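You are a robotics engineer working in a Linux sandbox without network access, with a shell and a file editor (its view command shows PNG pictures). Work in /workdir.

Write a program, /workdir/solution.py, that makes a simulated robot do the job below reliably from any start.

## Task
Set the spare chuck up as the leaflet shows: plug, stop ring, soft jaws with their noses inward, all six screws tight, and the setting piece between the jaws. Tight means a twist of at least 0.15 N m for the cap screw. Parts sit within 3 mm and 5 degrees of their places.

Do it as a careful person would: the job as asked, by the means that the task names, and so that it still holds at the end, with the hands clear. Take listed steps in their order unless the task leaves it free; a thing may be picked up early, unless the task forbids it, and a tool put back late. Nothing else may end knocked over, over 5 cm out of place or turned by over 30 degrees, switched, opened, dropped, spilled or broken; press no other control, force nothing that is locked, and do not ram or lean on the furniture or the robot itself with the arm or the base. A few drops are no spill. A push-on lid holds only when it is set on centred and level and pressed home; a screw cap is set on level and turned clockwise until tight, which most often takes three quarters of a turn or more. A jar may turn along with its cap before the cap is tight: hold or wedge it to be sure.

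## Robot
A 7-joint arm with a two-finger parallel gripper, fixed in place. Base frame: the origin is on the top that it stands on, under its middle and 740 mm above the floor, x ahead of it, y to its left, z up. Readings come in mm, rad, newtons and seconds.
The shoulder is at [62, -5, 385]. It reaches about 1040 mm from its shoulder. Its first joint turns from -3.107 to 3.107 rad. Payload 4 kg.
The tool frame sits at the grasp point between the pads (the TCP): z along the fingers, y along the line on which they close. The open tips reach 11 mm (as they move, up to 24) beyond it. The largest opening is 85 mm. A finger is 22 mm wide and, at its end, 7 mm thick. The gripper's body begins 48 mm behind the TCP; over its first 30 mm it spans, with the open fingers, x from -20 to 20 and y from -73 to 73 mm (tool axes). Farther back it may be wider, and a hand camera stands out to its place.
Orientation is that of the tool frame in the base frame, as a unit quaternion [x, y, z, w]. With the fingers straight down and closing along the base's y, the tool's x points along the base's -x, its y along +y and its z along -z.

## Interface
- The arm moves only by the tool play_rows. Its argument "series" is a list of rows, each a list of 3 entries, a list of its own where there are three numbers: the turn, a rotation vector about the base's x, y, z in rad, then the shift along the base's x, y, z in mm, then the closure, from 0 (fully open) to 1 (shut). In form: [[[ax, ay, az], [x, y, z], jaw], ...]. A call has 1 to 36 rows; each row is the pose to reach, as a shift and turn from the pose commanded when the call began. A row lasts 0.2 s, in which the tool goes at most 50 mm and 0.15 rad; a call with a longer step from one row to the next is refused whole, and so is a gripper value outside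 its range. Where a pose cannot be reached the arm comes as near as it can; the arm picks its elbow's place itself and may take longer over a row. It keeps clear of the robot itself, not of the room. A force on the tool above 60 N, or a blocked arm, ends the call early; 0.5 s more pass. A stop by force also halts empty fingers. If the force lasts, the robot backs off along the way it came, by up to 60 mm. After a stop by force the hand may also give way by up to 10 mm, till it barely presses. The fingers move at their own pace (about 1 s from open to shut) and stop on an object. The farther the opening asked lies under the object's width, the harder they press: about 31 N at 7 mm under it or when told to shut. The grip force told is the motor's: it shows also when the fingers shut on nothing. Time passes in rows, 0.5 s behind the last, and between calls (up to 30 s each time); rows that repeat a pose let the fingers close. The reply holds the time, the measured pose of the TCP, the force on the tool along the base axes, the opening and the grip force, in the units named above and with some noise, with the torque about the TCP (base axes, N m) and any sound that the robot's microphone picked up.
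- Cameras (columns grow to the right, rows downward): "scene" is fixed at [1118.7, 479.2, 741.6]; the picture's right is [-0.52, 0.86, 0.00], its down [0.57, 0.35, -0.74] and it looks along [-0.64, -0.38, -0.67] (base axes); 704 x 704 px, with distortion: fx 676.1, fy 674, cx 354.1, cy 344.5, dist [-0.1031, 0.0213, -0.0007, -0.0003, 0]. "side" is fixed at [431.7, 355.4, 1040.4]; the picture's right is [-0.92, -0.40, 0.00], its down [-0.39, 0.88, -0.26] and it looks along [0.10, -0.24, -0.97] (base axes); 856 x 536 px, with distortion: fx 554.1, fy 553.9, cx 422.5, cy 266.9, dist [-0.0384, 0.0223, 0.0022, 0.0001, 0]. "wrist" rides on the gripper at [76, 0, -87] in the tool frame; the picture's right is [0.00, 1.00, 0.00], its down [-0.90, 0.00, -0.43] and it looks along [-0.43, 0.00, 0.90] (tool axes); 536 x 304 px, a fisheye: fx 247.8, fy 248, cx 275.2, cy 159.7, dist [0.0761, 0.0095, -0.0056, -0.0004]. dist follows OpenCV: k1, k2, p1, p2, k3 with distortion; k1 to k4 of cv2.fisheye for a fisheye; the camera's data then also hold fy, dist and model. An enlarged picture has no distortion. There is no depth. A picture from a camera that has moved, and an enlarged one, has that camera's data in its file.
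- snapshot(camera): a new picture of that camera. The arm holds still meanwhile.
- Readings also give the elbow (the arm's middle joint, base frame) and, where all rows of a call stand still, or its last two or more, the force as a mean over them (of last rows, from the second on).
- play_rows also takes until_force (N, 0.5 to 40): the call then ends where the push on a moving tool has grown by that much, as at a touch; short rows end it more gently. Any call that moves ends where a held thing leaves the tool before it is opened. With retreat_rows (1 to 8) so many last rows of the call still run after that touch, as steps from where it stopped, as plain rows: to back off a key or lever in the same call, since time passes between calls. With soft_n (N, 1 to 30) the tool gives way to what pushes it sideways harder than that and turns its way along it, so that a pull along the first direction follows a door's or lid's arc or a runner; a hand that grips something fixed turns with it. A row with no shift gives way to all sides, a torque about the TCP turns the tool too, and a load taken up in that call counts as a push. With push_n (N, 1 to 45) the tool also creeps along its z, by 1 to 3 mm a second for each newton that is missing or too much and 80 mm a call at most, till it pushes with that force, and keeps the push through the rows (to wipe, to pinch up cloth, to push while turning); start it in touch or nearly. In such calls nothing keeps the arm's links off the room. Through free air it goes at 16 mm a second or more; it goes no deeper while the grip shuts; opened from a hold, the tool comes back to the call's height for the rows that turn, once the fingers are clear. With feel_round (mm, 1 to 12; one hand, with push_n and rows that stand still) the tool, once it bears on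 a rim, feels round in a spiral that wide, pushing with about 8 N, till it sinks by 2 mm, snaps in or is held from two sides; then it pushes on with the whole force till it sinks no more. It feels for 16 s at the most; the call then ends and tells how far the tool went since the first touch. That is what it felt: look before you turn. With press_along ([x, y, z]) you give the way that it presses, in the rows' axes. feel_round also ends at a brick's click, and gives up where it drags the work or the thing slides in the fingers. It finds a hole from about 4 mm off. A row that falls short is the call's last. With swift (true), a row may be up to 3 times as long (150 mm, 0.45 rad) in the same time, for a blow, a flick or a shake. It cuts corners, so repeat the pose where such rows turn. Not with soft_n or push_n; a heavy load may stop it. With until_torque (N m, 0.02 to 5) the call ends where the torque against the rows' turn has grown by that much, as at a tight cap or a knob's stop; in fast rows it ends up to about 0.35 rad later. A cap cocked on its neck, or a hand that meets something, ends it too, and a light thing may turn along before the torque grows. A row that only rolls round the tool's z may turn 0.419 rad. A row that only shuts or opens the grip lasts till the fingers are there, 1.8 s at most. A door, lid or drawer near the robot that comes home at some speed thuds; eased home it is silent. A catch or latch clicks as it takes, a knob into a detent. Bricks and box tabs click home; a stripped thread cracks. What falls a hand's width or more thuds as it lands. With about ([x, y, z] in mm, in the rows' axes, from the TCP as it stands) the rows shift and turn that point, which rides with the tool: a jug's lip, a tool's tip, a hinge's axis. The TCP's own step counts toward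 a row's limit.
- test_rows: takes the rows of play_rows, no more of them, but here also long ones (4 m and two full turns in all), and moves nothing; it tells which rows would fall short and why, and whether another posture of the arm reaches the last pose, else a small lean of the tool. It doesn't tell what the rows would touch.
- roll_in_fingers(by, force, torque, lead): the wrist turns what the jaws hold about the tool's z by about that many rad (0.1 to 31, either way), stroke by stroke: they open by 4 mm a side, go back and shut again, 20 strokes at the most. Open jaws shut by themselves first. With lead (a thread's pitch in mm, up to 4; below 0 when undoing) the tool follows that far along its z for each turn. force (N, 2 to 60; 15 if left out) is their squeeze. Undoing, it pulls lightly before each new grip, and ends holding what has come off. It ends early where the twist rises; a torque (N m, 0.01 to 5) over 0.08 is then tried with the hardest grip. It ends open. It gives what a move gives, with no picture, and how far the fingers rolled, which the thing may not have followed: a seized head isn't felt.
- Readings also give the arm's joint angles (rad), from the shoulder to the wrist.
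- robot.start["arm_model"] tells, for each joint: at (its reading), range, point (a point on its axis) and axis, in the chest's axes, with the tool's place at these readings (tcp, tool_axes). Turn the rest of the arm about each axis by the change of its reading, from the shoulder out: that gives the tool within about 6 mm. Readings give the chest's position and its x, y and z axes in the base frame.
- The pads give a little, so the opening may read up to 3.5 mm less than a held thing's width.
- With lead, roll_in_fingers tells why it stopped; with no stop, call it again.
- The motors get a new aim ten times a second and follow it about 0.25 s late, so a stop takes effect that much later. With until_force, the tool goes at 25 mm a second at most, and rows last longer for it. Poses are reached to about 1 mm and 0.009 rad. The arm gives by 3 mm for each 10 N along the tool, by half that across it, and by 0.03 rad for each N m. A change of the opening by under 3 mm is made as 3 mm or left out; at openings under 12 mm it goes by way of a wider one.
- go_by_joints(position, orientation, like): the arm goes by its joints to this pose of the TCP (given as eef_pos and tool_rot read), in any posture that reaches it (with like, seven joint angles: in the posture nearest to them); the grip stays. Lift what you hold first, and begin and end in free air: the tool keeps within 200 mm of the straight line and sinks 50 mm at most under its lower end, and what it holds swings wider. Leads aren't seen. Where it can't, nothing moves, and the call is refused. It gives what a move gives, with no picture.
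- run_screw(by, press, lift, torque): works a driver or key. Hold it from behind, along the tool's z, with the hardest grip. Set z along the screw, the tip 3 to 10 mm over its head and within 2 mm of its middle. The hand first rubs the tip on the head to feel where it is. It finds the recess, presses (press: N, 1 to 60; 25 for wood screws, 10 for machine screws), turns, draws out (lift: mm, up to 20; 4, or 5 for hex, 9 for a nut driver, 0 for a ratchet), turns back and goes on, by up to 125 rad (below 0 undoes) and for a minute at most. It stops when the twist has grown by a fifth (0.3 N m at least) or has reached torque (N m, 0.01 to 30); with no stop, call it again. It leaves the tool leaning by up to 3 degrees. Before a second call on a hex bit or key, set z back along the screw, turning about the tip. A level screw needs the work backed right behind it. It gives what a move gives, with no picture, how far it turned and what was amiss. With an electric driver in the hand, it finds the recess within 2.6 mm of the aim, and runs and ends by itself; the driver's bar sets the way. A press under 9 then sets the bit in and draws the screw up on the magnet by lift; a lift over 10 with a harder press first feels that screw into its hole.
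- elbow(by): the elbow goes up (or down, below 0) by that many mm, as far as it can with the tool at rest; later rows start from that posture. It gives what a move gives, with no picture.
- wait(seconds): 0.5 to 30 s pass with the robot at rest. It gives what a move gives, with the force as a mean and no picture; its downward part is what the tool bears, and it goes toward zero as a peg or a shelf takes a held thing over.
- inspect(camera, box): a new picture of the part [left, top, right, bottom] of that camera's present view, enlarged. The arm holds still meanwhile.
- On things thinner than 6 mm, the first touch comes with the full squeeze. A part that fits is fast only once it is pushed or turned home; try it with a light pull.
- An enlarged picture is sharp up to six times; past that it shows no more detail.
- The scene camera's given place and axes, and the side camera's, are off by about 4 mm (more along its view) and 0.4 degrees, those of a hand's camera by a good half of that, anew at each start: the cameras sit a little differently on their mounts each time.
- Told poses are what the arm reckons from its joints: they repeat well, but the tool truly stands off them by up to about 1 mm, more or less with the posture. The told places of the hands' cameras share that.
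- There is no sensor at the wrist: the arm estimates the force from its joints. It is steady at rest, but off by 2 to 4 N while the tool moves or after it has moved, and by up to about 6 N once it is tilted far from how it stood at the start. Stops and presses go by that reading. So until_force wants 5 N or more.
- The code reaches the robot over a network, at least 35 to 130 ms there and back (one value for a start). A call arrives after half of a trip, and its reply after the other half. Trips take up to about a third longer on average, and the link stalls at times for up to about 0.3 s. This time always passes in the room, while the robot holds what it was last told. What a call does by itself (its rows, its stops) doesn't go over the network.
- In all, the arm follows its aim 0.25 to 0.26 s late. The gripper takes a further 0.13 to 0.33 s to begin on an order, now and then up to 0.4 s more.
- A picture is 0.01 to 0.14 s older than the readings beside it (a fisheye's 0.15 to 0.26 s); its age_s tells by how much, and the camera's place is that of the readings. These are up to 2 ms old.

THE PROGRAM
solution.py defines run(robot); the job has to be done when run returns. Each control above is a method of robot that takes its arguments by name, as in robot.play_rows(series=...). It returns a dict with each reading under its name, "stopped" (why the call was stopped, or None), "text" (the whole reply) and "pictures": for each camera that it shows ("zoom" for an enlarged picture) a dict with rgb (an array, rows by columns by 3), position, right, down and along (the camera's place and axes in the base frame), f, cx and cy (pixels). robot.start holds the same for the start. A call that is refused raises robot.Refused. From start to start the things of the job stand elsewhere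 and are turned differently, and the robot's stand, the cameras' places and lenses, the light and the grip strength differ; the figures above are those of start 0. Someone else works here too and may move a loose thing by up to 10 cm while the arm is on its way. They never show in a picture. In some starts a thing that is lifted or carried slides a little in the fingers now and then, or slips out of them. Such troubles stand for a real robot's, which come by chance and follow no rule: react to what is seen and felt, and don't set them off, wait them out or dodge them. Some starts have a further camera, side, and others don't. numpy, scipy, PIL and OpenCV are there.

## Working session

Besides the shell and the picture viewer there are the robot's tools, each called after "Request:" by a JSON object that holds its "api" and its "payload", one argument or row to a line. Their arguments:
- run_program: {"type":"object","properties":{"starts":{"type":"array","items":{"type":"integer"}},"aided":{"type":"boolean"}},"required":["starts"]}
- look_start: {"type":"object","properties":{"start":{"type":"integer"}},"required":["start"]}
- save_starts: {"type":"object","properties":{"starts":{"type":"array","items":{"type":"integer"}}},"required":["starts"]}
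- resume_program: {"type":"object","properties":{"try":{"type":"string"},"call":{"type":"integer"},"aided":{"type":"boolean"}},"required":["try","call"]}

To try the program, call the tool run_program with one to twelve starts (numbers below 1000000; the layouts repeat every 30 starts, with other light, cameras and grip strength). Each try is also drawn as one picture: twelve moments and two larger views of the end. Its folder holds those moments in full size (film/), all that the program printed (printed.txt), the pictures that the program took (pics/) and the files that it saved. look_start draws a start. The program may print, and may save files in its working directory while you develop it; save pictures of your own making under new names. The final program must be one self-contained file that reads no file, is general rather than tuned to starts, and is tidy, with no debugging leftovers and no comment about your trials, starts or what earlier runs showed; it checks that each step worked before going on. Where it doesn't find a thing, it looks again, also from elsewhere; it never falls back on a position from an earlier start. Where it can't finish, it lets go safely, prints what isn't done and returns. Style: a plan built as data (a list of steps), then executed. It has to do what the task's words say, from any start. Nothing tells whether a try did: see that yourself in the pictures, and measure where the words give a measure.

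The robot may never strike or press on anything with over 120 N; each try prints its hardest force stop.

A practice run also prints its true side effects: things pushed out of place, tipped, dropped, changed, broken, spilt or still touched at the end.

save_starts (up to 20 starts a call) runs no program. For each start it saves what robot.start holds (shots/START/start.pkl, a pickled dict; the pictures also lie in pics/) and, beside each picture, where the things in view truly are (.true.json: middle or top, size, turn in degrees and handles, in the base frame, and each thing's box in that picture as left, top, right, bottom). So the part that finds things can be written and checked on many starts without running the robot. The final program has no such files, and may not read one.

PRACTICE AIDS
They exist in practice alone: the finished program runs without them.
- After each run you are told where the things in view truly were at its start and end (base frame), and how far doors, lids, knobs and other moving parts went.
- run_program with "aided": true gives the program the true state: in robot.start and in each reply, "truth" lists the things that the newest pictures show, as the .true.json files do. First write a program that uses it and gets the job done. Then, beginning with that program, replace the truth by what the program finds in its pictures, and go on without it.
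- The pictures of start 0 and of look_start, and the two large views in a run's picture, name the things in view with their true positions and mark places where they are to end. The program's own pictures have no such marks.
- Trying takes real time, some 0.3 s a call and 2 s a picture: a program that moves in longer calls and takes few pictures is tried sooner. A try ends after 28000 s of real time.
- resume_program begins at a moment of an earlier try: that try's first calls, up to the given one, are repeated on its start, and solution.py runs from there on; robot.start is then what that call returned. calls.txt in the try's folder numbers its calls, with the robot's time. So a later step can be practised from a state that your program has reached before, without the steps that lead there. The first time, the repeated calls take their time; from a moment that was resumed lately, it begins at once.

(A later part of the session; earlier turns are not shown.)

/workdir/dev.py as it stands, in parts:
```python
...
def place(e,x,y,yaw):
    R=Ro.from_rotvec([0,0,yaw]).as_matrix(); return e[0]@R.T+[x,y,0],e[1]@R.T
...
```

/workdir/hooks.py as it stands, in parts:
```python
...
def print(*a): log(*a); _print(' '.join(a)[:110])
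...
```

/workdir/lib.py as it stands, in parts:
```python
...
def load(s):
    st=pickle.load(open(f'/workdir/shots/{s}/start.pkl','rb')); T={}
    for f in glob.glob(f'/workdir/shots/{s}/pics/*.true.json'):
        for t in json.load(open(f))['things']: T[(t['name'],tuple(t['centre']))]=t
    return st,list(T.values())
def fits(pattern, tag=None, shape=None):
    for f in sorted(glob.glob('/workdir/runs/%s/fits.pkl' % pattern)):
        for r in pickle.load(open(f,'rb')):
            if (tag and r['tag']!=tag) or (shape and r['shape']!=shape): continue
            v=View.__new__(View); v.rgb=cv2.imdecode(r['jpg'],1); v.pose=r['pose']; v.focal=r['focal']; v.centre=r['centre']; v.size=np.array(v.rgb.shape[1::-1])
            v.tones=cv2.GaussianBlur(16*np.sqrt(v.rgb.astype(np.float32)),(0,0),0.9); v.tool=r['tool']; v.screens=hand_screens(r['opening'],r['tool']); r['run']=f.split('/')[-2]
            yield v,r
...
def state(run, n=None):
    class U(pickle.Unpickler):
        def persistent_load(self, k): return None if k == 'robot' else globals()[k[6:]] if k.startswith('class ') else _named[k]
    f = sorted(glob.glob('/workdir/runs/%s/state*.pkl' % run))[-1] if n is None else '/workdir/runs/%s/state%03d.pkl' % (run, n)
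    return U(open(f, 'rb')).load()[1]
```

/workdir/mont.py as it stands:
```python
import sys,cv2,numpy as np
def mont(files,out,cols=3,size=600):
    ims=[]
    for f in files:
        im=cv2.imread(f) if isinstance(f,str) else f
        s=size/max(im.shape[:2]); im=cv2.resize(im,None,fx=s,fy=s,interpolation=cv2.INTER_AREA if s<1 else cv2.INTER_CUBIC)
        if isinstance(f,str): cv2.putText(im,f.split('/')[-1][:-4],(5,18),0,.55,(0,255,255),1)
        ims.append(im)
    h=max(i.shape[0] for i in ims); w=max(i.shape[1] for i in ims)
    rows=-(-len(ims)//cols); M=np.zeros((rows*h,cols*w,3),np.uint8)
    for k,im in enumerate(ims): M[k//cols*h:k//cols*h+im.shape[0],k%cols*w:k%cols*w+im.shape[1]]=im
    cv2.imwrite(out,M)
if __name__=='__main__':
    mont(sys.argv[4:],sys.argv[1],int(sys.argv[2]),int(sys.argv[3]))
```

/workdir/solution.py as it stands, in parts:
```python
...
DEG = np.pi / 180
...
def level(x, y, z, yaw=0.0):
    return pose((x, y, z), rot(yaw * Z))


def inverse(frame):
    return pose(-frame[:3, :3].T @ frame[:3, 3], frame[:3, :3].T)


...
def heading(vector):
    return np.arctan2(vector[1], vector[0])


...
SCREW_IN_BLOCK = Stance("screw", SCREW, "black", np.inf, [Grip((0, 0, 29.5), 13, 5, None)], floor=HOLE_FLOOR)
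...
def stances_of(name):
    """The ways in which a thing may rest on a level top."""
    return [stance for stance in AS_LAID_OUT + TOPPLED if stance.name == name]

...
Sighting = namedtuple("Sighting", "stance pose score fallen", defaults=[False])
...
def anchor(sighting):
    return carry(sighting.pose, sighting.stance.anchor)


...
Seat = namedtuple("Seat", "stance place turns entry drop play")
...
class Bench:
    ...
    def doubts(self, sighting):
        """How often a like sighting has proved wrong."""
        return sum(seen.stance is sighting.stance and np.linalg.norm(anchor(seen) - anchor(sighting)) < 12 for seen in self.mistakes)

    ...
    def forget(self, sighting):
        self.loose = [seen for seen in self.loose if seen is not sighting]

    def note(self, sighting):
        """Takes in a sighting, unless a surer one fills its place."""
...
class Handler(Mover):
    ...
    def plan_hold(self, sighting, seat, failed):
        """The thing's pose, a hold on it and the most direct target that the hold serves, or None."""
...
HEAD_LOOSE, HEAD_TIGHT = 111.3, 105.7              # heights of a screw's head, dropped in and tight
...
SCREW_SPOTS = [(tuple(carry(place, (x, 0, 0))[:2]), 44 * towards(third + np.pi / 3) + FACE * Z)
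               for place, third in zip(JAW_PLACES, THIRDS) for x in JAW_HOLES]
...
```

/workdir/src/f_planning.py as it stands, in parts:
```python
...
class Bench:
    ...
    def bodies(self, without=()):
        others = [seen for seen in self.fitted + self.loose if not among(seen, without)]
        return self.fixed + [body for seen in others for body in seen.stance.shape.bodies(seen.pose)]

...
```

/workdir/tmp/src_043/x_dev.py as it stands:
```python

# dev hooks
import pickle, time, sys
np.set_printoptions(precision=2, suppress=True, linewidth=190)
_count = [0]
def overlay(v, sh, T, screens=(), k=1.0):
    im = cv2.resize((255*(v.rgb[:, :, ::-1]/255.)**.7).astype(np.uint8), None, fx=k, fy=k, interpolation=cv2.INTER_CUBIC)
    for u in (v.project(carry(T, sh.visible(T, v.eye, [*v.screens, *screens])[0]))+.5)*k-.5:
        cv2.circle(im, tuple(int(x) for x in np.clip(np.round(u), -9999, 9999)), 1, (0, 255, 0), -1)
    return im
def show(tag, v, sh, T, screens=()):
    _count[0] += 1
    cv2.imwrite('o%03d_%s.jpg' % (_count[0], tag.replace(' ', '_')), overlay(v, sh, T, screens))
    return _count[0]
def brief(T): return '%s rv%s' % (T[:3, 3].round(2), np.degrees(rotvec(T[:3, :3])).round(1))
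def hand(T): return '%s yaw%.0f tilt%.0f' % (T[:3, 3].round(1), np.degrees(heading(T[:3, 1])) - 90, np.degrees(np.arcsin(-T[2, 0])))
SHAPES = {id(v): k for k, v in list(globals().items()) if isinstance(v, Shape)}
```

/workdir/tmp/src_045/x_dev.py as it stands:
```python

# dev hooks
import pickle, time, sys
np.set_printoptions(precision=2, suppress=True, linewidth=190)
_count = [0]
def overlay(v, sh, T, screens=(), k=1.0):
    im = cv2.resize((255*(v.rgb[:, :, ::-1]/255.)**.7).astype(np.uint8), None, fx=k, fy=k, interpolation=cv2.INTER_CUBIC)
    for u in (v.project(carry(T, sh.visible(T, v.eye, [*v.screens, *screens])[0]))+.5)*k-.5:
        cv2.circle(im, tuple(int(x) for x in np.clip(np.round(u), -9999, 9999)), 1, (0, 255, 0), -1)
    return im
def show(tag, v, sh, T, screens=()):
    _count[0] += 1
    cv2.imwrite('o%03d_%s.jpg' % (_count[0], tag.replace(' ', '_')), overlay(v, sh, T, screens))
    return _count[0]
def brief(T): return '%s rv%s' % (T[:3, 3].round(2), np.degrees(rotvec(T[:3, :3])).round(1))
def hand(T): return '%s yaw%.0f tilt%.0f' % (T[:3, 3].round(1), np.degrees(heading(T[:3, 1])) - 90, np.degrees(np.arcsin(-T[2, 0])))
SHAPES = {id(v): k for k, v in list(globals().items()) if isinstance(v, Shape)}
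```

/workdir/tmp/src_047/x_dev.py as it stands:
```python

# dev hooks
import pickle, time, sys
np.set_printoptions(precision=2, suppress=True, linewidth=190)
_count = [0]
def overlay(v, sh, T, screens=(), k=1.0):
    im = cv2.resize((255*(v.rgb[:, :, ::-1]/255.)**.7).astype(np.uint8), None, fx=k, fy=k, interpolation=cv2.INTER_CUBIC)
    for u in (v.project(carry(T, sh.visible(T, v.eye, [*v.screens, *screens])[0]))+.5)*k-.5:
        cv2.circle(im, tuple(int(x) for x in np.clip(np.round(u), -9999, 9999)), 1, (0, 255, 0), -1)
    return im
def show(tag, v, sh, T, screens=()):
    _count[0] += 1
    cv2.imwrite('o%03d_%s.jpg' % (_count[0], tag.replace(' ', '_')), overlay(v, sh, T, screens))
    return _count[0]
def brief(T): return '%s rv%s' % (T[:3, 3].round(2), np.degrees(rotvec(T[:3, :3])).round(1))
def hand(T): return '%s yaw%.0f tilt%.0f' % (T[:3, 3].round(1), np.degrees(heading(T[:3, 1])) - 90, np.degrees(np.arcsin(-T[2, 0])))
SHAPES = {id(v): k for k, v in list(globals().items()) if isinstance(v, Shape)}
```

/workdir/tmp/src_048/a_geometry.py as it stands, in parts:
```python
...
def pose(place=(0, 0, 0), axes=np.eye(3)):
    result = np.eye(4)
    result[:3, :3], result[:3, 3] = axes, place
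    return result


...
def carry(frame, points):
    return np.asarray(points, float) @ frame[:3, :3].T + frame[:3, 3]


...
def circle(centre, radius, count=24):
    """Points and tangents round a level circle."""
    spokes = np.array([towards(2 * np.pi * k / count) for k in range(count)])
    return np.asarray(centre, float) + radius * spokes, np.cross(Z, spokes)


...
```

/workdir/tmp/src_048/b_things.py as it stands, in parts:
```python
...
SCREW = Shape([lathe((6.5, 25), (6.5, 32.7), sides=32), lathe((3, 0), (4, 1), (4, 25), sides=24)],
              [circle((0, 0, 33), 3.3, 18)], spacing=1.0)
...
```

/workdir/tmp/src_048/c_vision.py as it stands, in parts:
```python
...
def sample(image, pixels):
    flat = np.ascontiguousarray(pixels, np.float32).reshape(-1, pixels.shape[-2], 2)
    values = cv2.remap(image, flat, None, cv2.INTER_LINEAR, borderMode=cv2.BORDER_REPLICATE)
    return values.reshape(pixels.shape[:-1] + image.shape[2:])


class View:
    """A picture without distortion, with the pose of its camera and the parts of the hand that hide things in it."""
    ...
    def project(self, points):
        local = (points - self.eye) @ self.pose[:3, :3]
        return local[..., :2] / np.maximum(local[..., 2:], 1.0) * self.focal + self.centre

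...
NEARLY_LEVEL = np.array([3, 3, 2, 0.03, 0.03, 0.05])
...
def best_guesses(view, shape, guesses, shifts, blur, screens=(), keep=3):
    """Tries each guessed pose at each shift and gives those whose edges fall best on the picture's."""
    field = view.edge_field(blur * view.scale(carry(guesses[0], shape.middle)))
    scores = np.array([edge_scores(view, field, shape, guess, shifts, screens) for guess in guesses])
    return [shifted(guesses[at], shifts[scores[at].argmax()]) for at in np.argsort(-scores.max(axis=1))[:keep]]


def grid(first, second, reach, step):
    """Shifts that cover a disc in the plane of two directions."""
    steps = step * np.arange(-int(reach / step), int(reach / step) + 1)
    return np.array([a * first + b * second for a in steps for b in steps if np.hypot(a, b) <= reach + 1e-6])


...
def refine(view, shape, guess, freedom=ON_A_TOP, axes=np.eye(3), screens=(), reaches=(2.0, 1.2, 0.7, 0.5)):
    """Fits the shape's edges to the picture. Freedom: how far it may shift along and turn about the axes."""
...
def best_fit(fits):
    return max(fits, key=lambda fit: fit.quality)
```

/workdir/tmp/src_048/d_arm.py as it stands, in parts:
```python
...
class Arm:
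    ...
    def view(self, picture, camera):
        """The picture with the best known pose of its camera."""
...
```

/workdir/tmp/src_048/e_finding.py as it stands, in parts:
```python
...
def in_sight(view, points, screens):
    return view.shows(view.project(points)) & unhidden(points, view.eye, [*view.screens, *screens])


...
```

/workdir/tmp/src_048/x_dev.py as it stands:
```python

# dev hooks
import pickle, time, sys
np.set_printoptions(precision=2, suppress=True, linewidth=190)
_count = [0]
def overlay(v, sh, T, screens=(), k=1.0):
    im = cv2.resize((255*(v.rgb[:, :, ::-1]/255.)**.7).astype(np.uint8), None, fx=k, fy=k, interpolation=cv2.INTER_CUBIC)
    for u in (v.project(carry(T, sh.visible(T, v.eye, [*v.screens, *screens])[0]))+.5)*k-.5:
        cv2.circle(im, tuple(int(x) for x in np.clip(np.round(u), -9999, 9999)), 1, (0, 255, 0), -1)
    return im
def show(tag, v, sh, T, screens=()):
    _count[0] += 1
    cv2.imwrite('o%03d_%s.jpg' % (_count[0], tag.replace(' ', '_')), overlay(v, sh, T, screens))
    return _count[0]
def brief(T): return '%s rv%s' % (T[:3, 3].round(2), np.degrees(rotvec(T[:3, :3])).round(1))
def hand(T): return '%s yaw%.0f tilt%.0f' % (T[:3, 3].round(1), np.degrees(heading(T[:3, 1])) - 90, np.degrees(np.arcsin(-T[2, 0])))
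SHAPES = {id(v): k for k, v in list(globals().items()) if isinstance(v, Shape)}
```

View /workdir/tmp/m1.png

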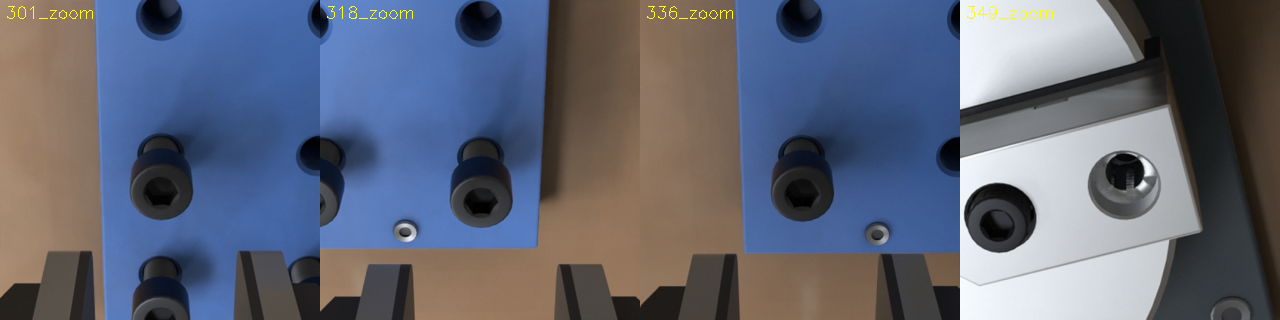

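View /workdir/runs/051_start2043/film.png

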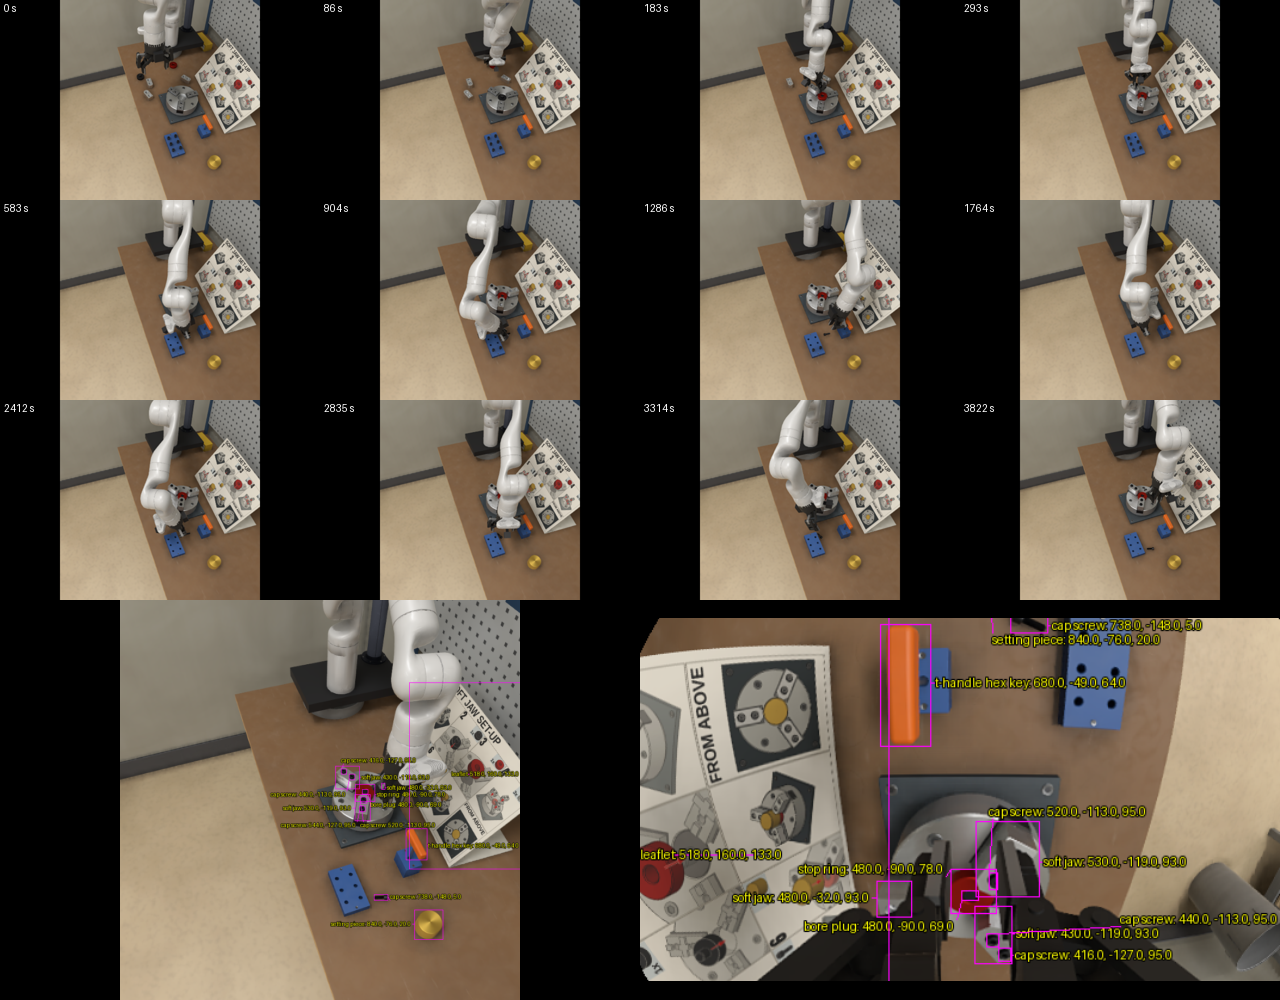

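```bash
cd /workdir && R=runs/051_start2043; python - <<'EOF'
import json,glob,os,numpy as np
R='/workdir/runs/051_start2043'
calls=[l.split() for l in open(R+'/calls.txt')]
ins=[c for c in calls if c[3] in('inspect','snapshot')]
pics=sorted(glob.glob(R+'/pics/*_zoom.png'),key=lambda p:int(os.path.basename(p).split('_')[0]))
print(len(ins),len(pics))
out=[]
for c,p in zip(ins,pics):
    j=json.load(open(p[:-4]+'.json'))
    from PIL import Image
    w,h=Image.open(p).size
    ray=np.array(j['along'])+np.array(j['right'])*(w/2-j['cx'])/j['f']+np.array(j['down'])*(h/2-j['cy'])/j['f']
    e=np.array(j['position']); q=e+ray*(10-e[2])/ray[2]
    nxt=[d[3][:2] for d in calls[int(c[0]):int(c[0])+4]]
    if float(c[1])>430 and nxt[:3]==['pl']*3 : out.append(f"{os.path.basename(p)[:-9]}:c{c[0]}:t{int(float(c[1]))}:({q[0]:.0f},{q[1]:.0f})")
print(' '.join(out))
EOF
sed -n '/^def identify/,/^def /p' solution.py | head -60
```

```text
500 500
290:c251:t463:(677,-149) 323:c281:t538:(622,-140) 331:c288:t555:(658,-122) 340:c297:t568:(659,-133) 347:c304:t581:(658,-116) 355:c311:t592:(658,-133) 362:c318:t605:(659,-115) 372:c327:t619:(658,-131) 379:c334:t632:(658,-123) 389:c343:t655:(662,-132) 396:c350:t670:(662,-137) 406:c359:t692:(658,-135) 413:c366:t704:(659,-105) 422:c375:t725:(662,-134) 430:c382:t737:(662,-133) 439:c391:t749:(662,-134) 446:c398:t761:(662,-133) 461:c412:t795:(657,-133) 468:c419:t808:(658,-116) 478:c428:t822:(658,-131) 485:c435:t835:(658,-123) 495:c444:t858:(662,-132) 503:c452:t875:(662,-137) 512:c461:t897:(658,-135) 520:c468:t909:(659,-106) 529:c477:t931:(662,-134) 536:c484:t943:(662,-133) 610:c554:t1193:(663,-132) 617:c561:t1216:(653,-122) 627:c570:t1241:(661,-130) 634:c577:t1265:(658,-120) 701:c640:t1532:(662,-134) 708:c647:t1556:(653,-122) 717:c656:t1581:(662,-129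) 725:c663:t1605:(658,-119) 732:c670:t1620:(726,-190) 740:c678:t1635:(460,-110) 748:c686:t1650:(658,-132) 755:c693:t1664:(658,-120) 763:c700:t1675:(659,-132) 770:c707:t1688:(658,-120) 779:c716:t1702:(658,-134) 786:c723:t1714:(658,-114) 795:c732:t1736:(662,-132) 802:c739:t1752:(662,-137) 810:c746:t1764:(662,-132) 817:c753:t1779:(662,-136) 826:c762:t1801:(658,-134) 833:c769:t1813:(659,-113) 842:c778:t1826:(658,-137) 849:c785:t1838:(658,-95) 858:c794:t1851:(658,-137) 866:c801:t1863:(659,-94) 875:c810:t1885:(661,-134) 882:c817:t1897:(662,-133) 891:c826:t1921:(659,-132) 898:c833:t1933:(658,-122) 908:c842:t1957:(662,-134) 915:c849:t1969:(662,-133) 924:c858:t1983:(662,-131) 931:c865:t1999:(662,-136) 940:c874:t2021:(658,-134) 953:c887:t2044:(658,-137) 961:c895:t2057:(659,-94) 971:c904:t2079:(662,-134) 978:c911:t2091:(662,-134) 1004:c937:t2153:(720,-233) 1012:c945:t2166:(395,-49) 1048:c980:t2246:(658,-132) 1055:c987:t2259:(658,-120) 1062:c994:t2270:(658,-132) 1069:c1001:t2282:(658,-120) 1079:c1010:t2305:(662,-132) 1086:c1017:t2321:(662,-136) 1095:c1026:t2343:(658,-135) 1102:c1033:t2355:(659,-110) 1111:c1042:t2376:(662,-132) 1118:c1049:t2392:(662,-136) 1128:c1058:t2414:(658,-134) 1135:c1065:t2426:(659,-111) 1144:c1074:t2447:(662,-134) 1151:c1081:t2460:(662,-133) 1160:c1090:t2483:(658,-132) 1167:c1097:t2496:(659,-120) 1176:c1106:t2519:(662,-134) 1183:c1113:t2531:(662,-133) 1193:c1122:t2545:(662,-132) 1200:c1129:t2560:(662,-136) 1209:c1138:t2581:(659,-135) 1233:c1162:t2627:(652,-139) 1240:c1169:t2641:(659,-70) 1249:c1178:t2654:(658,-141) 1307:c1234:t2837:(662,-168) 1341:c1268:t2938:(661,-172) 1392:c1318:t3073:(653,-176) 1465:c1390:t3258:(659,-179) 1514:c1438:t3421:(651,-178) 1538:c1461:t3503:(654,-173) 1561:c1484:t3562:(646,-177) 1589:c1512:t3653:(633,-177) 1597:c1519:t3678:(658,-124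) 1606:c1528:t3694:(658,-139) 1632:c1554:t3753:(650,-205) 1642:c1564:t3770:(712,-35) 1651:c1573:t3782:(656,-130) 1665:c1587:t3809:(606,-93)
def identify(view, sighting, bodies):
    """How the thing near a sighting lies: flat on a level top, unless another way fits clearly better."""
    flat = level_fit(view, sighting, bodies)
    leaning = leaning_fit(view, sighting, bodies, [sighting.pose, flat.pose]) if flat.score < SURE_FIT + 0.1 else flat
    return leaning if leaning.score > flat.score + 0.1 else flat

# ---------------------------------------------------------------- what stands where, and how to take hold of it

STAND_OFF = 45.0                                   # from where the hand looks at a thing to where it grips it
CARRYING_HEIGHT = 52.0                             # of a load's underside: just over the loose parts
HANDY_REACH = (280.0, 700.0)                       # distances from the shoulder between which a thing can be gripped any way
TILTS = [0] + [sign * degrees for degrees in (6, 12, 18, 24, 30, 38, 46, 54) for sign in (1, -1)]

# A way to hold a thing: the tool's pose in the thing's frame, the width gripped, the opening to come in with,
# and a rank that is higher for a poorer hold.
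Hold = namedtuple("Hold", "tool width opening rank")

# Where a thing is to go, in which stance: it is guided over the last `entry` mm, let go `drop` mm over its place,
# and has to end within `play` mm of it. `turns` counts the turns about the vertical that are as good as this one.
Seat = namedtuple("Seat", "stance place turns entry drop play")


def variants(shape, place, turns):
```

```bash
cd /workdir && sed -n '/^def variants/,/^def choose_push/p' solution.py | head -110; sed -n '/    def free_spots/,/    def route/p' solution.py; sed -n '/    def clearings/,$p' src/f_planning.py | head -60 | grep -v "^$" | head -0; cat lib.py; grep -n "==" runs/047_start407/log.txt | sed -n 12,22p; R=runs/051_start2043/pics; python mont.py tmp/m2.png 6 210 $R/323_zoom.png $R/331_zoom.png $R/340_zoom.png $R/347_zoom.png $R/355_zoom.png $R/362_zoom.png $R/389_zoom.png $R/396_zoom.png $R/406_zoom.png $R/413_zoom.png $R/1249_zoom.png $R/1307_zoom.png $R/1341_zoom.png $R/1392_zoom.png $R/1514_zoom.png $R/1589_zoom.png $R/1632_zoom.png $R/1665_zoom.png
```

```text
def variants(shape, place, turns):
    return [turned(place, 2 * np.pi * k / turns * Z, carry(place, shape.middle * Z)) for k in range(turns)]


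@functools.cache
def holds(stance):
    """All ways to hold a thing that rests like this; the pads close level and may lean along their width."""
    found = []
    for (rank, grip), degrees in itertools.product(enumerate(stance.grips), TILTS):
        if abs(degrees) > grip.lean:
            continue
        tilt = degrees * DEG
        sine, cosine = abs(np.sin(tilt)), np.cos(tilt)
        from_end = max((grip.depth - 11 * sine) / cosine, 0.6 * grip.depth)
        off_middle = np.sign(tilt) * (11 - (grip.depth - from_end * cosine) / max(sine, 1e-6))
        for way in grip.ways or np.arange(24) * 15 * DEG:
            axes = hand_axes(way - np.pi / 2, tilt)
            tool = pose(carry(stance.rest, grip.point) + axes @ (off_middle, 0, from_end - tip_reach(grip.width)), axes)
            opening = min(grip.width + (9 if grip.width < 15 else 14), 85)
            found.append(Hold(inverse(stance.rest) @ tool, grip.width, opening, 4 * rank))
    return found


def backed(tool, distance):
    return shifted(tool, -distance * tool[:3, 2])


def strain(linkage, tool):
    """How awkward a pose is for the arm; infinite where it is out of reach."""
    joints, tilt = linkage.posture(tool), angle_between(-Z, tool[:3, 2]) / DEG
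    if joints is None or tilt > max(TILTS) + 3:
        return np.inf
    return tilt / (6 if tool[2, 0] > 0 else 8) + max(tilt - 38, 0) / 2 + 8 * max(0.6 - joints[3], joints[3] - 2.48, 0) + 0.3 * abs(joints[6]) + abs(joints[2])


def crowding(linkage, stations, bodies, least=0.8):
    """How tight it is for the hand at these (pose, opening); infinite where it has less than the least room or does not reach."""
    hand = np.vstack([carry(tool, hand_points(opening)) for tool, opening in stations])
    room = clearance(hand, bodies, 10)
    if min(room, hand[:, 2].min()) < least or any(linkage.posture(tool) is None for tool, _ in stations[1:]):
        return np.inf
    return (10 - room) ** 2 / 25


def makeshift_holds(linkage, sighting, bodies):
    """Ways to hold a thing as it leans, good enough to bring it into the open; each is nudged to give the hand room."""
    place, outline = sighting.pose, sighting.stance.shape.points[::2]
    leeway = np.array([9, 1.8, 1, 12 * DEG, 20 * DEG, 14 * DEG])

    def hold(pinch, axes, nudge):
        shift, turn = np.split(nudge * leeway, 2)
        tool = pose(pinch.point, axes @ rot(turn)) @ pose(shift * (1, 1, pinch.spare) + (pinch.reach - tip_reach(pinch.width)) * Z)
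        return Hold(tool, pinch.width, pinch.width + 8, 4 * nudge @ nudge)

    def shortfalls(nudge, pinch, axes):
        tool, width, opening, _ = hold(pinch, axes, nudge)
        hand = np.vstack([carry(place @ station, hand_points(jaws))
                          for station, jaws in ((tool, width), *((backed(tool, back), opening) for back in (0, 15, STAND_OFF)))])
        own = clearances(carry(inverse(tool), outline), hand_bodies(opening), 2)
        return np.r_[2 - np.minimum(clearances(hand, bodies, 2), hand[:, 2]), 2 - own, 0.3 * nudge]

    starts = []
    for pinch in PINCHES[sighting.stance.name]:
        for closing in circle((0, 0, 0), 1, 18)[0] if pinch.axis is None else (pinch.axis, -pinch.axis):
            steepest = unit((place[2, :3] @ closing) * closing - place[2, :3])
            for along in (rot(degrees * DEG * closing) @ steepest for degrees in range(-48, 49, 16)):
                start = pinch, np.c_[np.cross(closing, along), closing, along]
                tool = hold(*start, np.zeros(6)).tool
                if strain(linkage, place @ tool) < np.inf and clearance(carry(inverse(tool), outline), hand_bodies(pinch.width + 2)) > 0:
                    starts.append(start)
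    starts.sort(key=lambda start: shortfalls(np.zeros(6), *start).max())
    return [hold(*start, least_squares(shortfalls, -0.1 * np.eye(6)[2], args=start, bounds=(-1, (1, 1, 0, 1, 1, 1)), max_nfev=15).x)
            for start in starts[:30]]


def cheapest(options, rough_cost, further_cost):
    """The option with the least sum of two costs, or None; the second is only worked out where it can matter."""
    best, least = None, np.inf
    for cost, option in sorted(((rough_cost(option), option) for option in options), key=lambda entry: entry[0]):
        if cost >= least:
            break
        cost += further_cost(option)
        if cost < least:
            best, least = option, cost
    return best


def best_variant(linkage, seat, hold, bodies, least=-0.5):
    """The turn of the seat that is handiest with this hold and leaves the hand the least room, or None."""
    def tool(place, height):
        return shifted(place, (seat.drop + height) * Z) @ hold.tool

    return cheapest(variants(seat.stance.shape, seat.place, seat.turns), lambda place: strain(linkage, tool(place, 0)), lambda place: crowding(
        linkage, [(tool(place, 0), hold.width), (tool(place, 0), hold.width + 7), (tool(place, STAND_OFF), hold.width + 7)], bodies, least))


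def reluctance(tool, failed):
    """What it costs to try a pose that is like some that have failed."""
    failures = sum(distance < 30 and angle < 20 * DEG for distance, angle in (gap(tool, other) for other in failed))
    return (0, 3, 10, np.inf)[min(failures, 3)]


def choose_hold(linkage, sighting, seats, bodies, near, failed=(), makeshift=False):
    """The first of the seats that some hold serves: the thing's pose, the handiest such hold and that seat, or None.

    Holds that are turned like the pose `near` are preferred, and those like the `failed` poses are shunned.
    """
    stance, places = sighting.stance, [sighting.pose]
    if stance.quarters and stance.turns == 2 and not makeshift:
        places.append(sighting.pose @ stance.shape.half_turn)
    def free_spots(self, sighting, linkage):
        """Places, well apart, with room to put a thing down and grip it anew, the handiest first."""
        bodies, room = self.obstacles(without=[sighting]), sighting.stance.shape.radius + 25
        spots = [carry(self.frame, (x, y, 0)) for x in range(-340, 341, 40) for y in range(-120, 121, 40)]
        rooms = [clearance(spot + np.array([5 * Z, 60 * Z]), bodies, room + 40) for spot in spots]
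        costs = [abs(np.linalg.norm((spot - linkage.shoulder)[:2]) - 560) + 0.3 * np.linalg.norm(spot - anchor(sighting)) - 2 * free
                 for spot, free in zip(spots, rooms)]
        chosen = []
        for at in np.argsort(costs):
            if rooms[at] > room and all(np.linalg.norm(spots[at] - other) > 70 for other in chosen):
                chosen.append(spots[at])
        return chosen

    def advances(self, sighting, seat, linkage):
        """Places that bring a thing on: free spots where it stands a quarter turn more upright, or else its seat."""
        stances = [stance for stance in stances_of(sighting.stance.name) if stance.quarters == sighting.stance.quarters - 1]
        if not stances:
            return [seat, seat._replace(drop=seat.drop + 7)] if seat.entry > seat.drop + 10 else [seat]
        return [Seat(stance, level(*spot) @ stance.rest, 24, drop, drop, 8)
                for drop, spot, stance in itertools.product((0, 6, 12), self.free_spots(sighting, linkage)[:3], stances)]

    def clearings(self, sighting, linkage):
        """Free spots to which a thing may be moved as it lies, to be gripped anew."""
        stances = stances_of(sighting.stance.name)
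        stance = sighting.stance if sighting.stance in stances else stances[0]
        for drop, spot, aside in itertools.product((0, 6), self.free_spots(sighting, linkage)[:3], (60, -60, 0, 100, -100, 180)):
            yaw = heading(linkage.shoulder - spot) - heading(stance.rest[:3, 2]) + aside * DEG
            yield Seat(stance, level(*spot, yaw) @ stance.rest, 1, drop, drop, 8)

    def open_places(self, sighting, linkage):
        """Free spots on which a thing may be let go just as it leans."""
        corners = carry(sighting.pose, sighting.stance.shape.corners)
        foot = (*corners[:, :2].mean(axis=0), corners[:, 2].min())
        return [Seat(sighting.stance, shifted(sighting.pose, spot - foot), 24, drop, drop, 8)
                for drop, spot in itertools.product((1, 6), self.free_spots(sighting, linkage)[:3])]

    def route(self, start, end, radius, tallness, linkage):
import pickle,glob,json,sys
sys.path.insert(0,"/workdir")
exec(''.join(open(f).read() for f in sorted(glob.glob('/workdir/src/[a-w]_*.py'))+['/workdir/src/x_dev.py']))
from mont import mont
STARTS=list(range(18))+[48]+list(range(19,30))
def load(s):
    st=pickle.load(open(f'/workdir/shots/{s}/start.pkl','rb')); T={}
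    for f in glob.glob(f'/workdir/shots/{s}/pics/*.true.json'):
        for t in json.load(open(f))['things']: T[(t['name'],tuple(t['centre']))]=t
    return st,list(T.values())
def fits(pattern, tag=None, shape=None):
    for f in sorted(glob.glob('/workdir/runs/%s/fits.pkl' % pattern)):
        for r in pickle.load(open(f,'rb')):
            if (tag and r['tag']!=tag) or (shape and r['shape']!=shape): continue
            v=View.__new__(View); v.rgb=cv2.imdecode(r['jpg'],1); v.pose=r['pose']; v.focal=r['focal']; v.centre=r['centre']; v.size=np.array(v.rgb.shape[1::-1])
            v.tones=cv2.GaussianBlur(16*np.sqrt(v.rgb.astype(np.float32)),(0,0),0.9); v.tool=r['tool']; v.screens=hand_screens(r['opening'],r['tool']); r['run']=f.split('/')[-2]
            yield v,r
_named = {k: v for k, v in list(globals().items()) if isinstance(v, (Shape, Stance))}
_named.update({'TOPPLED%d' % i: s for i, s in enumerate(TOPPLED)})
_ids = {id(v): k for k, v in _named.items()}
def state(run, n=None):
    class U(pickle.Unpickler):
        def persistent_load(self, k): return None if k == 'robot' else globals()[k[6:]] if k.startswith('class ') else _named[k]
    f = sorted(glob.glob('/workdir/runs/%s/state*.pkl' % run))[-1] if n is None else '/workdir/runs/%s/state%03d.pkl' % (run, n)
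    return U(open(f, 'rb')).load()[1]
98:== put the stop ring on the plug  (call 61, t 119, wall 161)
123:== set soft jaw 1, nose inward  (call 82, t 160, wall 203)
144:== set soft jaw 2, nose inward  (call 100, t 186, wall 241)
165:== set soft jaw 3, nose inward  (call 118, t 212, wall 273)
186:== put in screw 1  (call 136, t 238, wall 309)
200:== put in screw 1  (call 146, t 254, wall 326)
247:== put in screw 2  (call 184, t 329, wall 411)
268:== put in screw 3  (call 202, t 354, wall 442)
279:== put in screw 3  (call 209, t 366, wall 454)
308:== put in screw 4  (call 235, t 403, wall 496)
328:== put in screw 5  (call 252, t 425, wall 522)
```

View /workdir/tmp/m2.png

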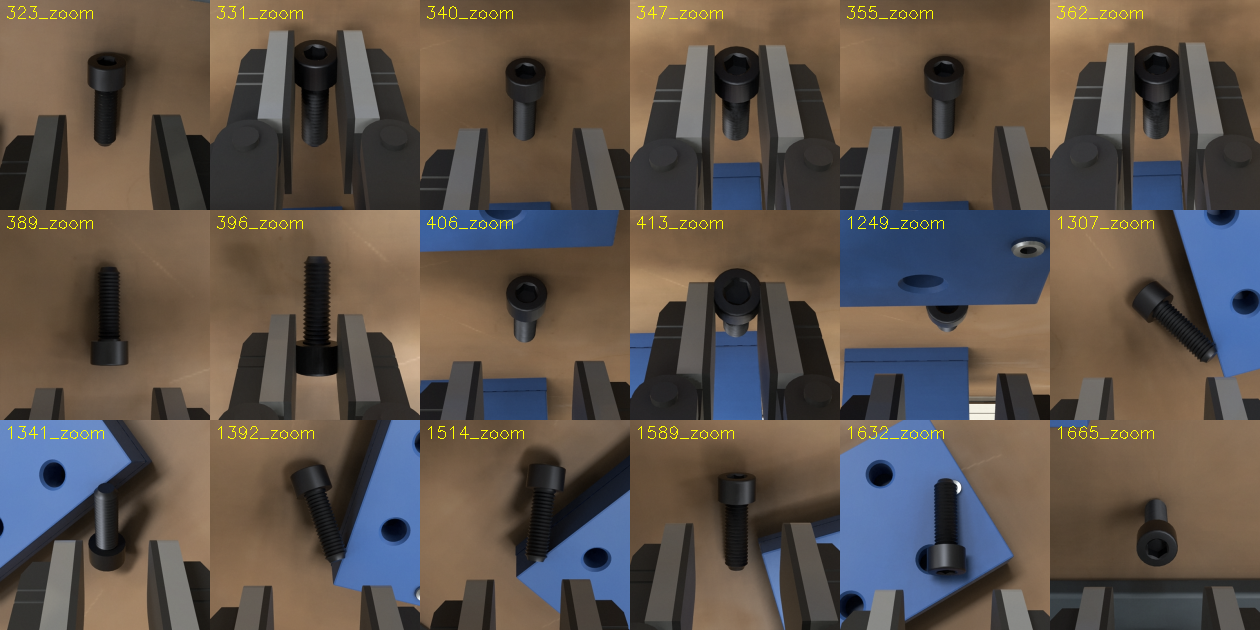

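```bash
cd /workdir && grep -n "def doubts" -A5 solution.py; grep -n "mistakes\|doubts" solution.py | cut -c1-170; ls runs/047_start407/state*; cat > tmp/loop.py <<'EOF'
from lib import *
import time
job=state('047_start407',235)
b=job.bench; print(np.round(b.frame[:3,3]), [s.name for s in stances_of('screw')],[s.quarters for s in stances_of('screw')])
lying=[s for s in stances_of('screw') if s.quarters==1][0]
seat=Seat(SCREW_IN_BLOCK, job.chuck@level(*SCREW_SPOTS[3][0], HEAD_LOOSE - 33), 24, 29, 7, 3)
for mistake in (False,True):
    s=Sighting(lying, level(622,-140,0,1.0)@lying.rest,2,True)
    b.mistakes=[s] if mistake else []
    job.tried=[]
    for i in range(5):
        b.note(s); p=job.plan_hold(s,seat,[]); b.forget(s)
        if p is None: print('none');break
        direct=p[2].place is seat.place
        print(mistake,i,np.round(anchor(s)),'doubts',b.doubts(s),'->',np.round(p[2].place[:3,3]),direct)
        if direct: break
        s=Sighting(p[2].stance,p[2].place,2,True)
EOF
PYTHONPATH=$PYTHONPATH:/workdir timeout 200 python tmp/loop.py
```

```text
1358:    def doubts(self, sighting):
1359-        """How often a like sighting has proved wrong."""
1360-        return sum(seen.stance is sighting.stance and np.linalg.norm(anchor(seen) - anchor(sighting)) < 12 for seen in self.mistakes)
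1361-
1362-    def free_holes(self, name):
1363-        """The places in the thing's holder in which none is known to stand."""
1328:        self.mistakes = []                         # sightings that a closer look or a grip did not bear out
1358:    def doubts(self, sighting):
1360:        return sum(seen.stance is sighting.stance and np.linalg.norm(anchor(seen) - anchor(sighting)) < 12 for seen in self.mistakes)
1634:                found = found._replace(score=found.score - 0.12 * bench.doubts(found) * (found.score < SURE_FIT + 0.1))
1682:        self.bench.mistakes.append(sighting)
1711:        uncertain = sighting.stance.quarters and (bench.doubts(sighting) or anchor(sighting)[2] > FACE)
runs/047_start407/state000.pkl
runs/047_start407/state012.pkl
runs/047_start407/state016.pkl
runs/047_start407/state020.pkl
runs/047_start407/state038.pkl
runs/047_start407/state048.pkl
runs/047_start407/state061.pkl
runs/047_start407/state082.pkl
runs/047_start407/state100.pkl
runs/047_start407/state118.pkl
runs/047_start407/state136.pkl
runs/047_start407/state146.pkl
runs/047_start407/state184.pkl
runs/047_start407/state202.pkl
runs/047_start407/state209.pkl
runs/047_start407/state235.pkl
runs/047_start407/state252.pkl
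runs/047_start407/state269.pkl
runs/047_start407/state286.pkl
runs/047_start407/state299.pkl
runs/047_start407/state374.pkl
runs/047_start407/state417.pkl
runs/047_start407/state476.pkl
runs/047_start407/state511.pkl
runs/047_start407/state546.pkl
runs/047_start407/state657.pkl
runs/047_start407/state663.pkl
runs/047_start407/state683.pkl
[479. -90.   0.] ['screw', 'screw', 'screw'] [1, 0, 2]
False 0 [ 629. -130.    7.] doubts 0 -> [ 660. -112.    4.] False
False 1 [ 659. -141.    7.] doubts 0 -> [ 660. -129.    0.] False
False 2 [ 660. -129.   30.] doubts 0 -> [ 544. -127.   78.] True
True 0 [ 629. -130.    7.] doubts 1 -> [ 660. -112.    4.] False
True 1 [ 659. -141.    7.] doubts 0 -> [ 660. -129.    0.] False
True 2 [ 660. -129.   30.] doubts 0 -> [ 544. -127.   78.] True
```

```bash
cd /workdir && cat > tmp/head.py <<'EOF'
from lib import *
from PIL import Image
def ratio(view, place, screens=()):
    rim = carry(place, circle(30 * Z, 11, 36)[0]); rim = rim[in_sight(view, rim, [*SCREW.bodies(place), *screens])]
    top = carry(place, circle(33 * Z, 4.8, 24)[0]); top = top[in_sight(view, top, screens)]
    t=lambda p: sample(view.tones, view.project(p)).mean(axis=-1).ravel()
    return (len(rim),len(top), np.median(t(top))/np.median(t(rim)), np.percentile(t(top),75)/np.median(t(rim))) if len(rim)>3 and len(top)>3 else (len(rim),len(top),np.nan,np.nan)
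out=[]
for v,r in fits('04[5-8]*','confirm','SCREW'):
    if not out: print(r.keys())
    p=r.get('fit',r.get('result'))
    p=p[0] if isinstance(p,tuple) else p
    if p is None: p=r['guess']
    out.append(ratio(v,np.array(p)))
out=np.array(out); print(len(out), np.nanpercentile(out,[0,5,50,95,100],axis=0).round(2))
f='/workdir/runs/051_start2367/pics/349_zoom'
j=json.load(open(f+'.json')); v=View.__new__(View); v.rgb=np.array(Image.open(f+'.png').convert('RGB'))
v.pose=pose(j['position'],np.c_[j['right'],j['down'],j['along']]); v.focal=j['f']; v.centre=np.array([j['cx'],j['cy']]); v.size=np.array(v.rgb.shape[1::-1])
v.tones=cv2.GaussianBlur(16*np.sqrt(v.rgb.astype(np.float32)),(0,0),0.9); v.screens=[]
for xy in ((520,-84),(520,-56)):
    g=level(*xy,78.3)
    fit=best_fit(refine(v,SCREW,q,NEARLY_LEVEL) for q in [g,*best_guesses(v,SCREW,[g],grid(X,Y,5,0.7),1.0,[])])
    print(xy,fit.quality,np.round(fit.pose[:3,3],1),ratio(v,g),ratio(v,fit.pose))
EOF
PYTHONPATH=$PYTHONPATH:/workdir timeout 250 python tmp/head.py
```

```text
dict_keys(['tag', 'jpg', 'pose', 'focal', 'centre', 'tool', 'opening', 'n', 'shape', 'guess', 'fit', 'bodies', 'run'])
120 [[36.   24.    0.46  0.5 ]
 [36.   24.    0.47  0.51]
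 [36.   24.    0.49  0.53]
 [36.   24.    0.51  0.55]
 [36.   24.    0.57  0.6 ]]
Traceback (most recent call last):
  File "/workdir/tmp/head.py", line 22, in <module>
    fit=best_fit(refine(v,SCREW,q,NEARLY_LEVEL) for q in [g,*best_guesses(v,SCREW,[g],grid(X,Y,5,0.7),1.0,[])])
                                                             ~~~~~~~~~~~~^^^^^^^^^^^^^^^^^^^^^^^^^^^^^^^^^^^^
  File "<string>", line 519, in best_guesses
  File "<string>", line 464, in scale
TypeError: 'float' object is not subscriptable
```

```bash
cd /workdir && sed -n '/^SCREW_IN_BLOCK/,/^PINCHES/p' solution.py | cut -c1-170 | head -50; sed -n '/^def choose_hold/,/^def choose_push/p' solution.py | tail -n +8; sed -n '/^def level_fit/,/^def /p' solution.py; ls -d runs/*_start{3,33,63,93,123,213,303,423} 2>/dev/null | tail -4
cat > tmp/v.py <<'EOF'
from lib import *
from PIL import Image
def pic(f):
    j=json.load(open(f+'.json')); v=View.__new__(View); v.rgb=np.array(Image.open(f+'.png').convert('RGB'))
    v.pose=pose(j['position'],np.c_[j['right'],j['down'],j['along']]); v.focal=np.array([j['f'],j['f']]); v.centre=np.array([j['cx'],j['cy']]); v.size=np.array(v.rgb.shape[1::-1])
    v.tones=cv2.GaussianBlur(16*np.sqrt(v.rgb.astype(np.float32)),(0,0),0.9); v.screens=[]
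    return v
EOF
sed -i 's/^f=.\/workdir\/runs\/051_start2367.*/from v import pic; v=pic("\/workdir\/runs\/051_start2367\/pics\/349_zoom")/; /^j=json/d; /^v.pose=/d; /^v.tones=/d' tmp/head.py; PYTHONPATH=$PYTHONPATH:/workdir:/workdir/tmp timeout 250 python tmp/head.py | tail -2
PYTHONPATH=$PYTHONPATH:/workdir:/workdir/tmp python - <<'EOF'
from v import *
for n in (290,323,331,340,347,355,362,372,379,389,396,406,413,422,430,439,446,461):
    v=pic(f'/workdir/runs/051_start2043/pics/{n}_zoom'); job=None
    mount=pose((76,0,-87),np.c_[(0,1,0),(-.9,0,-.43),(-.43,0,.9)])
    t=v.pose@inverse(mount); print(n,np.round(t[:3,3]),'yaw',round(heading(t[:3,1])/DEG),'tilt',round(np.arcsin(t[2,0])/DEG), 'roll',round(np.arcsin(t[2,1])/DEG))
EOF
```

```text
SCREW_IN_BLOCK = Stance("screw", SCREW, "black", np.inf, [Grip((0, 0, 29.5), 13, 5, None)], floor=HOLE_FLOOR)
AS_LAID_OUT = [
    Stance("setting piece", PIECE, "brass", np.inf, [Grip((0, 0, 32), 55, 9, None)]),
    Stance("stop ring", RING, "red", np.inf, [Grip((0, 0, 11), 50, 6, None)]),
    Stance("soft jaw", JAW, "steel", 1, [Grip((1, 0, 18), 30, 12, ACROSS), Grip((0, 0, 20), 60, 9, ALONG)]),
    Stance("plug", PLUG, "black", np.inf, [Grip((0, 0, 24), 16, 6.5, None), Grip((0, 0, 11), 46, 6, None)]),
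]
TOPPLED = [
    Stance("setting piece", PIECE, "brass", 2, [Grip((0, 0, 22), 55, 14, ACROSS), Grip((0, 0, 20), 40, 10, ALONG)], (0, 90, 0)),
    Stance("stop ring", RING, "red", 2, [Grip((0, 0, 10), 50, 12, ACROSS), Grip((-16, 0, 8), 16, 7, ALONG)], (0, 90, 0)),
    *[Stance("soft jaw", JAW, "steel", 1, [Grip((0, 0, 18), 60, 10, ALONG), Grip((1, 0, 14), 28, 10, ACROSS)], (side, 0, 0)) for side in (90, -90)],
    Stance("soft jaw", JAW, "steel", 1, [Grip((0, 0, 18), 30, 12, ACROSS)], (0, 90, 0)),
    Stance("soft jaw", JAW, "steel", 1, [Grip((0, 0, 12), 60, 10, ALONG), Grip((1, 0, 12), 30, 10, ACROSS)], (180, 0, 0)),
    Stance("plug", PLUG, "black", 1, [Grip((0, 0, 10), 46, 12, ACROSS)], (0, 90, 0)),
    *[Stance("plug", PLUG, "black", 1, [Grip((0, 0, 8), 46, 10, ACROSS)], (0, angle, 0)) for angle in (137, 180)],
    Stance("screw", SCREW, "black", 1, [Grip((0, 0, 29), 13, 5, ACROSS), Grip((0, 0, 16.5), 33, 3, ALONG, lean=30),
                                        Grip((0, 0, 23), 13, 4.4, ACROSS, lean=6), Grip((0, 0, 35), 13, 5.6, ACROSS, lean=6),
                                        Grip((0, 0, 10), 8, 3.6, ACROSS, lean=12), Grip((0, 0, 0), 8, 2.8, ACROSS, lean=0)], (0, 84, 0)),
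    Stance("key", KEY, "orange", 1, [Grip((0, 0, 105), 76, 7, ALONG), Grip((0, 0, 75), 6.5, 5, ALONG, lean=18),
                                     *[Grip((x, 0, 105), 22, 7, ACROSS) for x in (-22, 22)], Grip((0, 0, 45), 6.5, 4, ALONG, lean=18)], (87, 0, 0)),
    Stance("screw", SCREW, "black", np.inf, [Grip((0, 0, 29.5), 13, 5, None)], ceiling=25),
    Stance("screw", SCREW, "black", np.inf, [Grip((0, 0, 7), 8, 7, None)], (180, 0, 0), ceiling=25),
    Stance("key", KEY, "orange", 2, [Grip((0, 0, 22), 6.5, 10, None)], (180, 0, 0), ceiling=25, anchor=(0, 0, 105)),
]


def stances_of(name):
    """The ways in which a thing may rest on a level top."""
    return [stance for stance in AS_LAID_OUT + TOPPLED if stance.name == name]

# ---------------------------------------------------------------- pictures

def camera_pose(picture):
    axes = np.array([picture["right"], picture["down"], picture["along"]]).T
    return pose(picture["position"], rot(rotvec(axes)))


def raw_pixels(picture, points):
    """Where points, given in the camera's frame, lie in its own distorted picture."""
    matrix = np.array([[picture["f"], 0, picture["cx"]], [0, picture.get("fy", picture["f"]), picture["cy"]], [0, 0, 1]])
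    project = cv2.fisheye.projectPoints if picture.get("model") == "fisheye" else cv2.projectPoints
    distortion = np.array(picture.get("dist", np.zeros(4)), float)
    return project(np.reshape(points, (-1, 1, 3)), np.zeros(3), np.zeros(3), matrix, distortion)[0].reshape(-1, 2)


def sample(image, pixels):
    flat = np.ascontiguousarray(pixels, np.float32).reshape(-1, pixels.shape[-2], 2)
    values = cv2.remap(image, flat, None, cv2.INTER_LINEAR, borderMode=cv2.BORDER_REPLICATE)
    return values.reshape(pixels.shape[:-1] + image.shape[2:])

        places.append(sighting.pose @ stance.shape.half_turn)
    options = list(itertools.product(places, makeshift_holds(linkage, sighting, bodies) if makeshift else holds(stance)))
    tools = [place @ hold.tool for place, hold in options]
    ranks = [hold.rank + strain(linkage, tool) + 0.5 * min(gap(tool, near)[1], 1) + reluctance(tool, failed)
             for tool, (_, hold) in zip(tools, options)]

    @functools.cache
    def taking(at):
        tool, hold = tools[at], options[at][1]
        return crowding(linkage, [(tool, hold.opening), (tool, hold.width), (backed(tool, 15), hold.opening),
                                  (backed(tool, STAND_OFF), hold.opening), (shifted(tool, 40 * Z), hold.width)], bodies)

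    def placing(at, seat):
        hold = options[at][1]
        place = best_variant(linkage, seat, hold, bodies, 0.8) if taking(at) < np.inf else None
        return np.inf if place is None else 0.4 * strain(linkage, shifted(place, seat.drop * Z) @ hold.tool)

    usable = [at for at in np.argsort(ranks) if ranks[at] < np.inf]
    for seat in seats if any(taking(at) < np.inf for at in usable) else ():
        best = cheapest(usable, ranks.__getitem__, lambda at: taking(at) + placing(at, seat))
        if best is not None:
            return (*options[best], seat)
    return None


def choose_push(linkage, sighting, bodies, failed):
def level_fit(view, sighting, bodies):
    """The thing near the sighting, in whichever stance it fits best as it rests on a level top."""
    pixel, found = view.project(anchor(sighting)[None]), []
    supports = {round(footing(sighting.stance, sighting.pose)[2, 3]), round(float(terrain(anchor(sighting), bodies)))}
    for stance, support in itertools.product(stances_of(sighting.stance.name), supports):
        rest = shifted(stance.rest, -carry(stance.rest, stance.anchor) * (1, 1, 0))
        place = view.on_plane(pixel, support + carry(rest, stance.anchor)[2])[0]
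        guesses = [level(*place[:2], support, yaw) @ rest for yaw in yaws(stance, 4 / stance.half.max())]
        fit = best_fit(refine(view, stance.shape, guess, screens=bodies)
                       for guess in best_guesses(view, stance.shape, guesses, grid(X, Y, 11, 1.3), 2.0, view.screens))
        rests = support < stance.ceiling and abs(daylight(stance.shape, fit.pose, bodies)) < 2
        found.append(Sighting(stance, fit.pose, fit.quality * rests * plausibility(view, stance.shape, fit.pose, bodies)))
    return max(found, key=lambda seen: seen.score)


def resting_fit(view, shape, place, bodies, blur):
runs/022_start3
runs/024_start3
runs/025_start3
runs/034_start213
(520, -84) 0.3644859813084112 [517.9 -84.   77.6] (36, 24, np.float32(0.591713), np.float32(0.633403)) (36, 24, np.float32(0.5928672), np.float32(0.66402507))
(520, -56) 0.4576271186440678 [517.8 -57.3  78.9] (25, 24, np.float32(0.39412054), np.float32(0.50646186)) (29, 24, np.float32(0.5327246), np.float32(0.55603164))
290 [ 675. -148.   73.] yaw -3 tilt 12 roll 0
323 [ 616. -143.   73.] yaw 99 tilt 6 roll 0
331 [ 660. -143.   41.] yaw 178 tilt 6 roll 0
340 [ 659. -157.   73.] yaw 178 tilt -12 roll 0
347 [ 659. -148.   42.] yaw 178 tilt -12 roll 0
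355 [ 659. -157.   73.] yaw 178 tilt -12 roll 0
362 [ 660. -148.   42.] yaw 177 tilt -12 roll 0
372 [ 660. -132.   73.] yaw 178 tilt 12 roll 0
379 [ 659. -141.   42.] yaw 178 tilt 12 roll 0
389 [ 659. -161.   72.] yaw -3 tilt 18 roll 0
396 [ 660. -148.   42.] yaw -2 tilt 18 roll 0
406 [ 659. -173.   68.] yaw 178 tilt -30 roll 0
413 [ 659. -150.   42.] yaw 177 tilt -30 roll 0
422 [ 658. -180.   64.] yaw -3 tilt 38 roll 0
430 [ 659. -152.   42.] yaw -3 tilt 38 roll 0
439 [ 658. -180.   64.] yaw -2 tilt 38 roll 0
446 [ 659. -152.   41.] yaw -2 tilt 38 roll 0
461 [ 659. -154.   73.] yaw 177 tilt -9 roll 0
```

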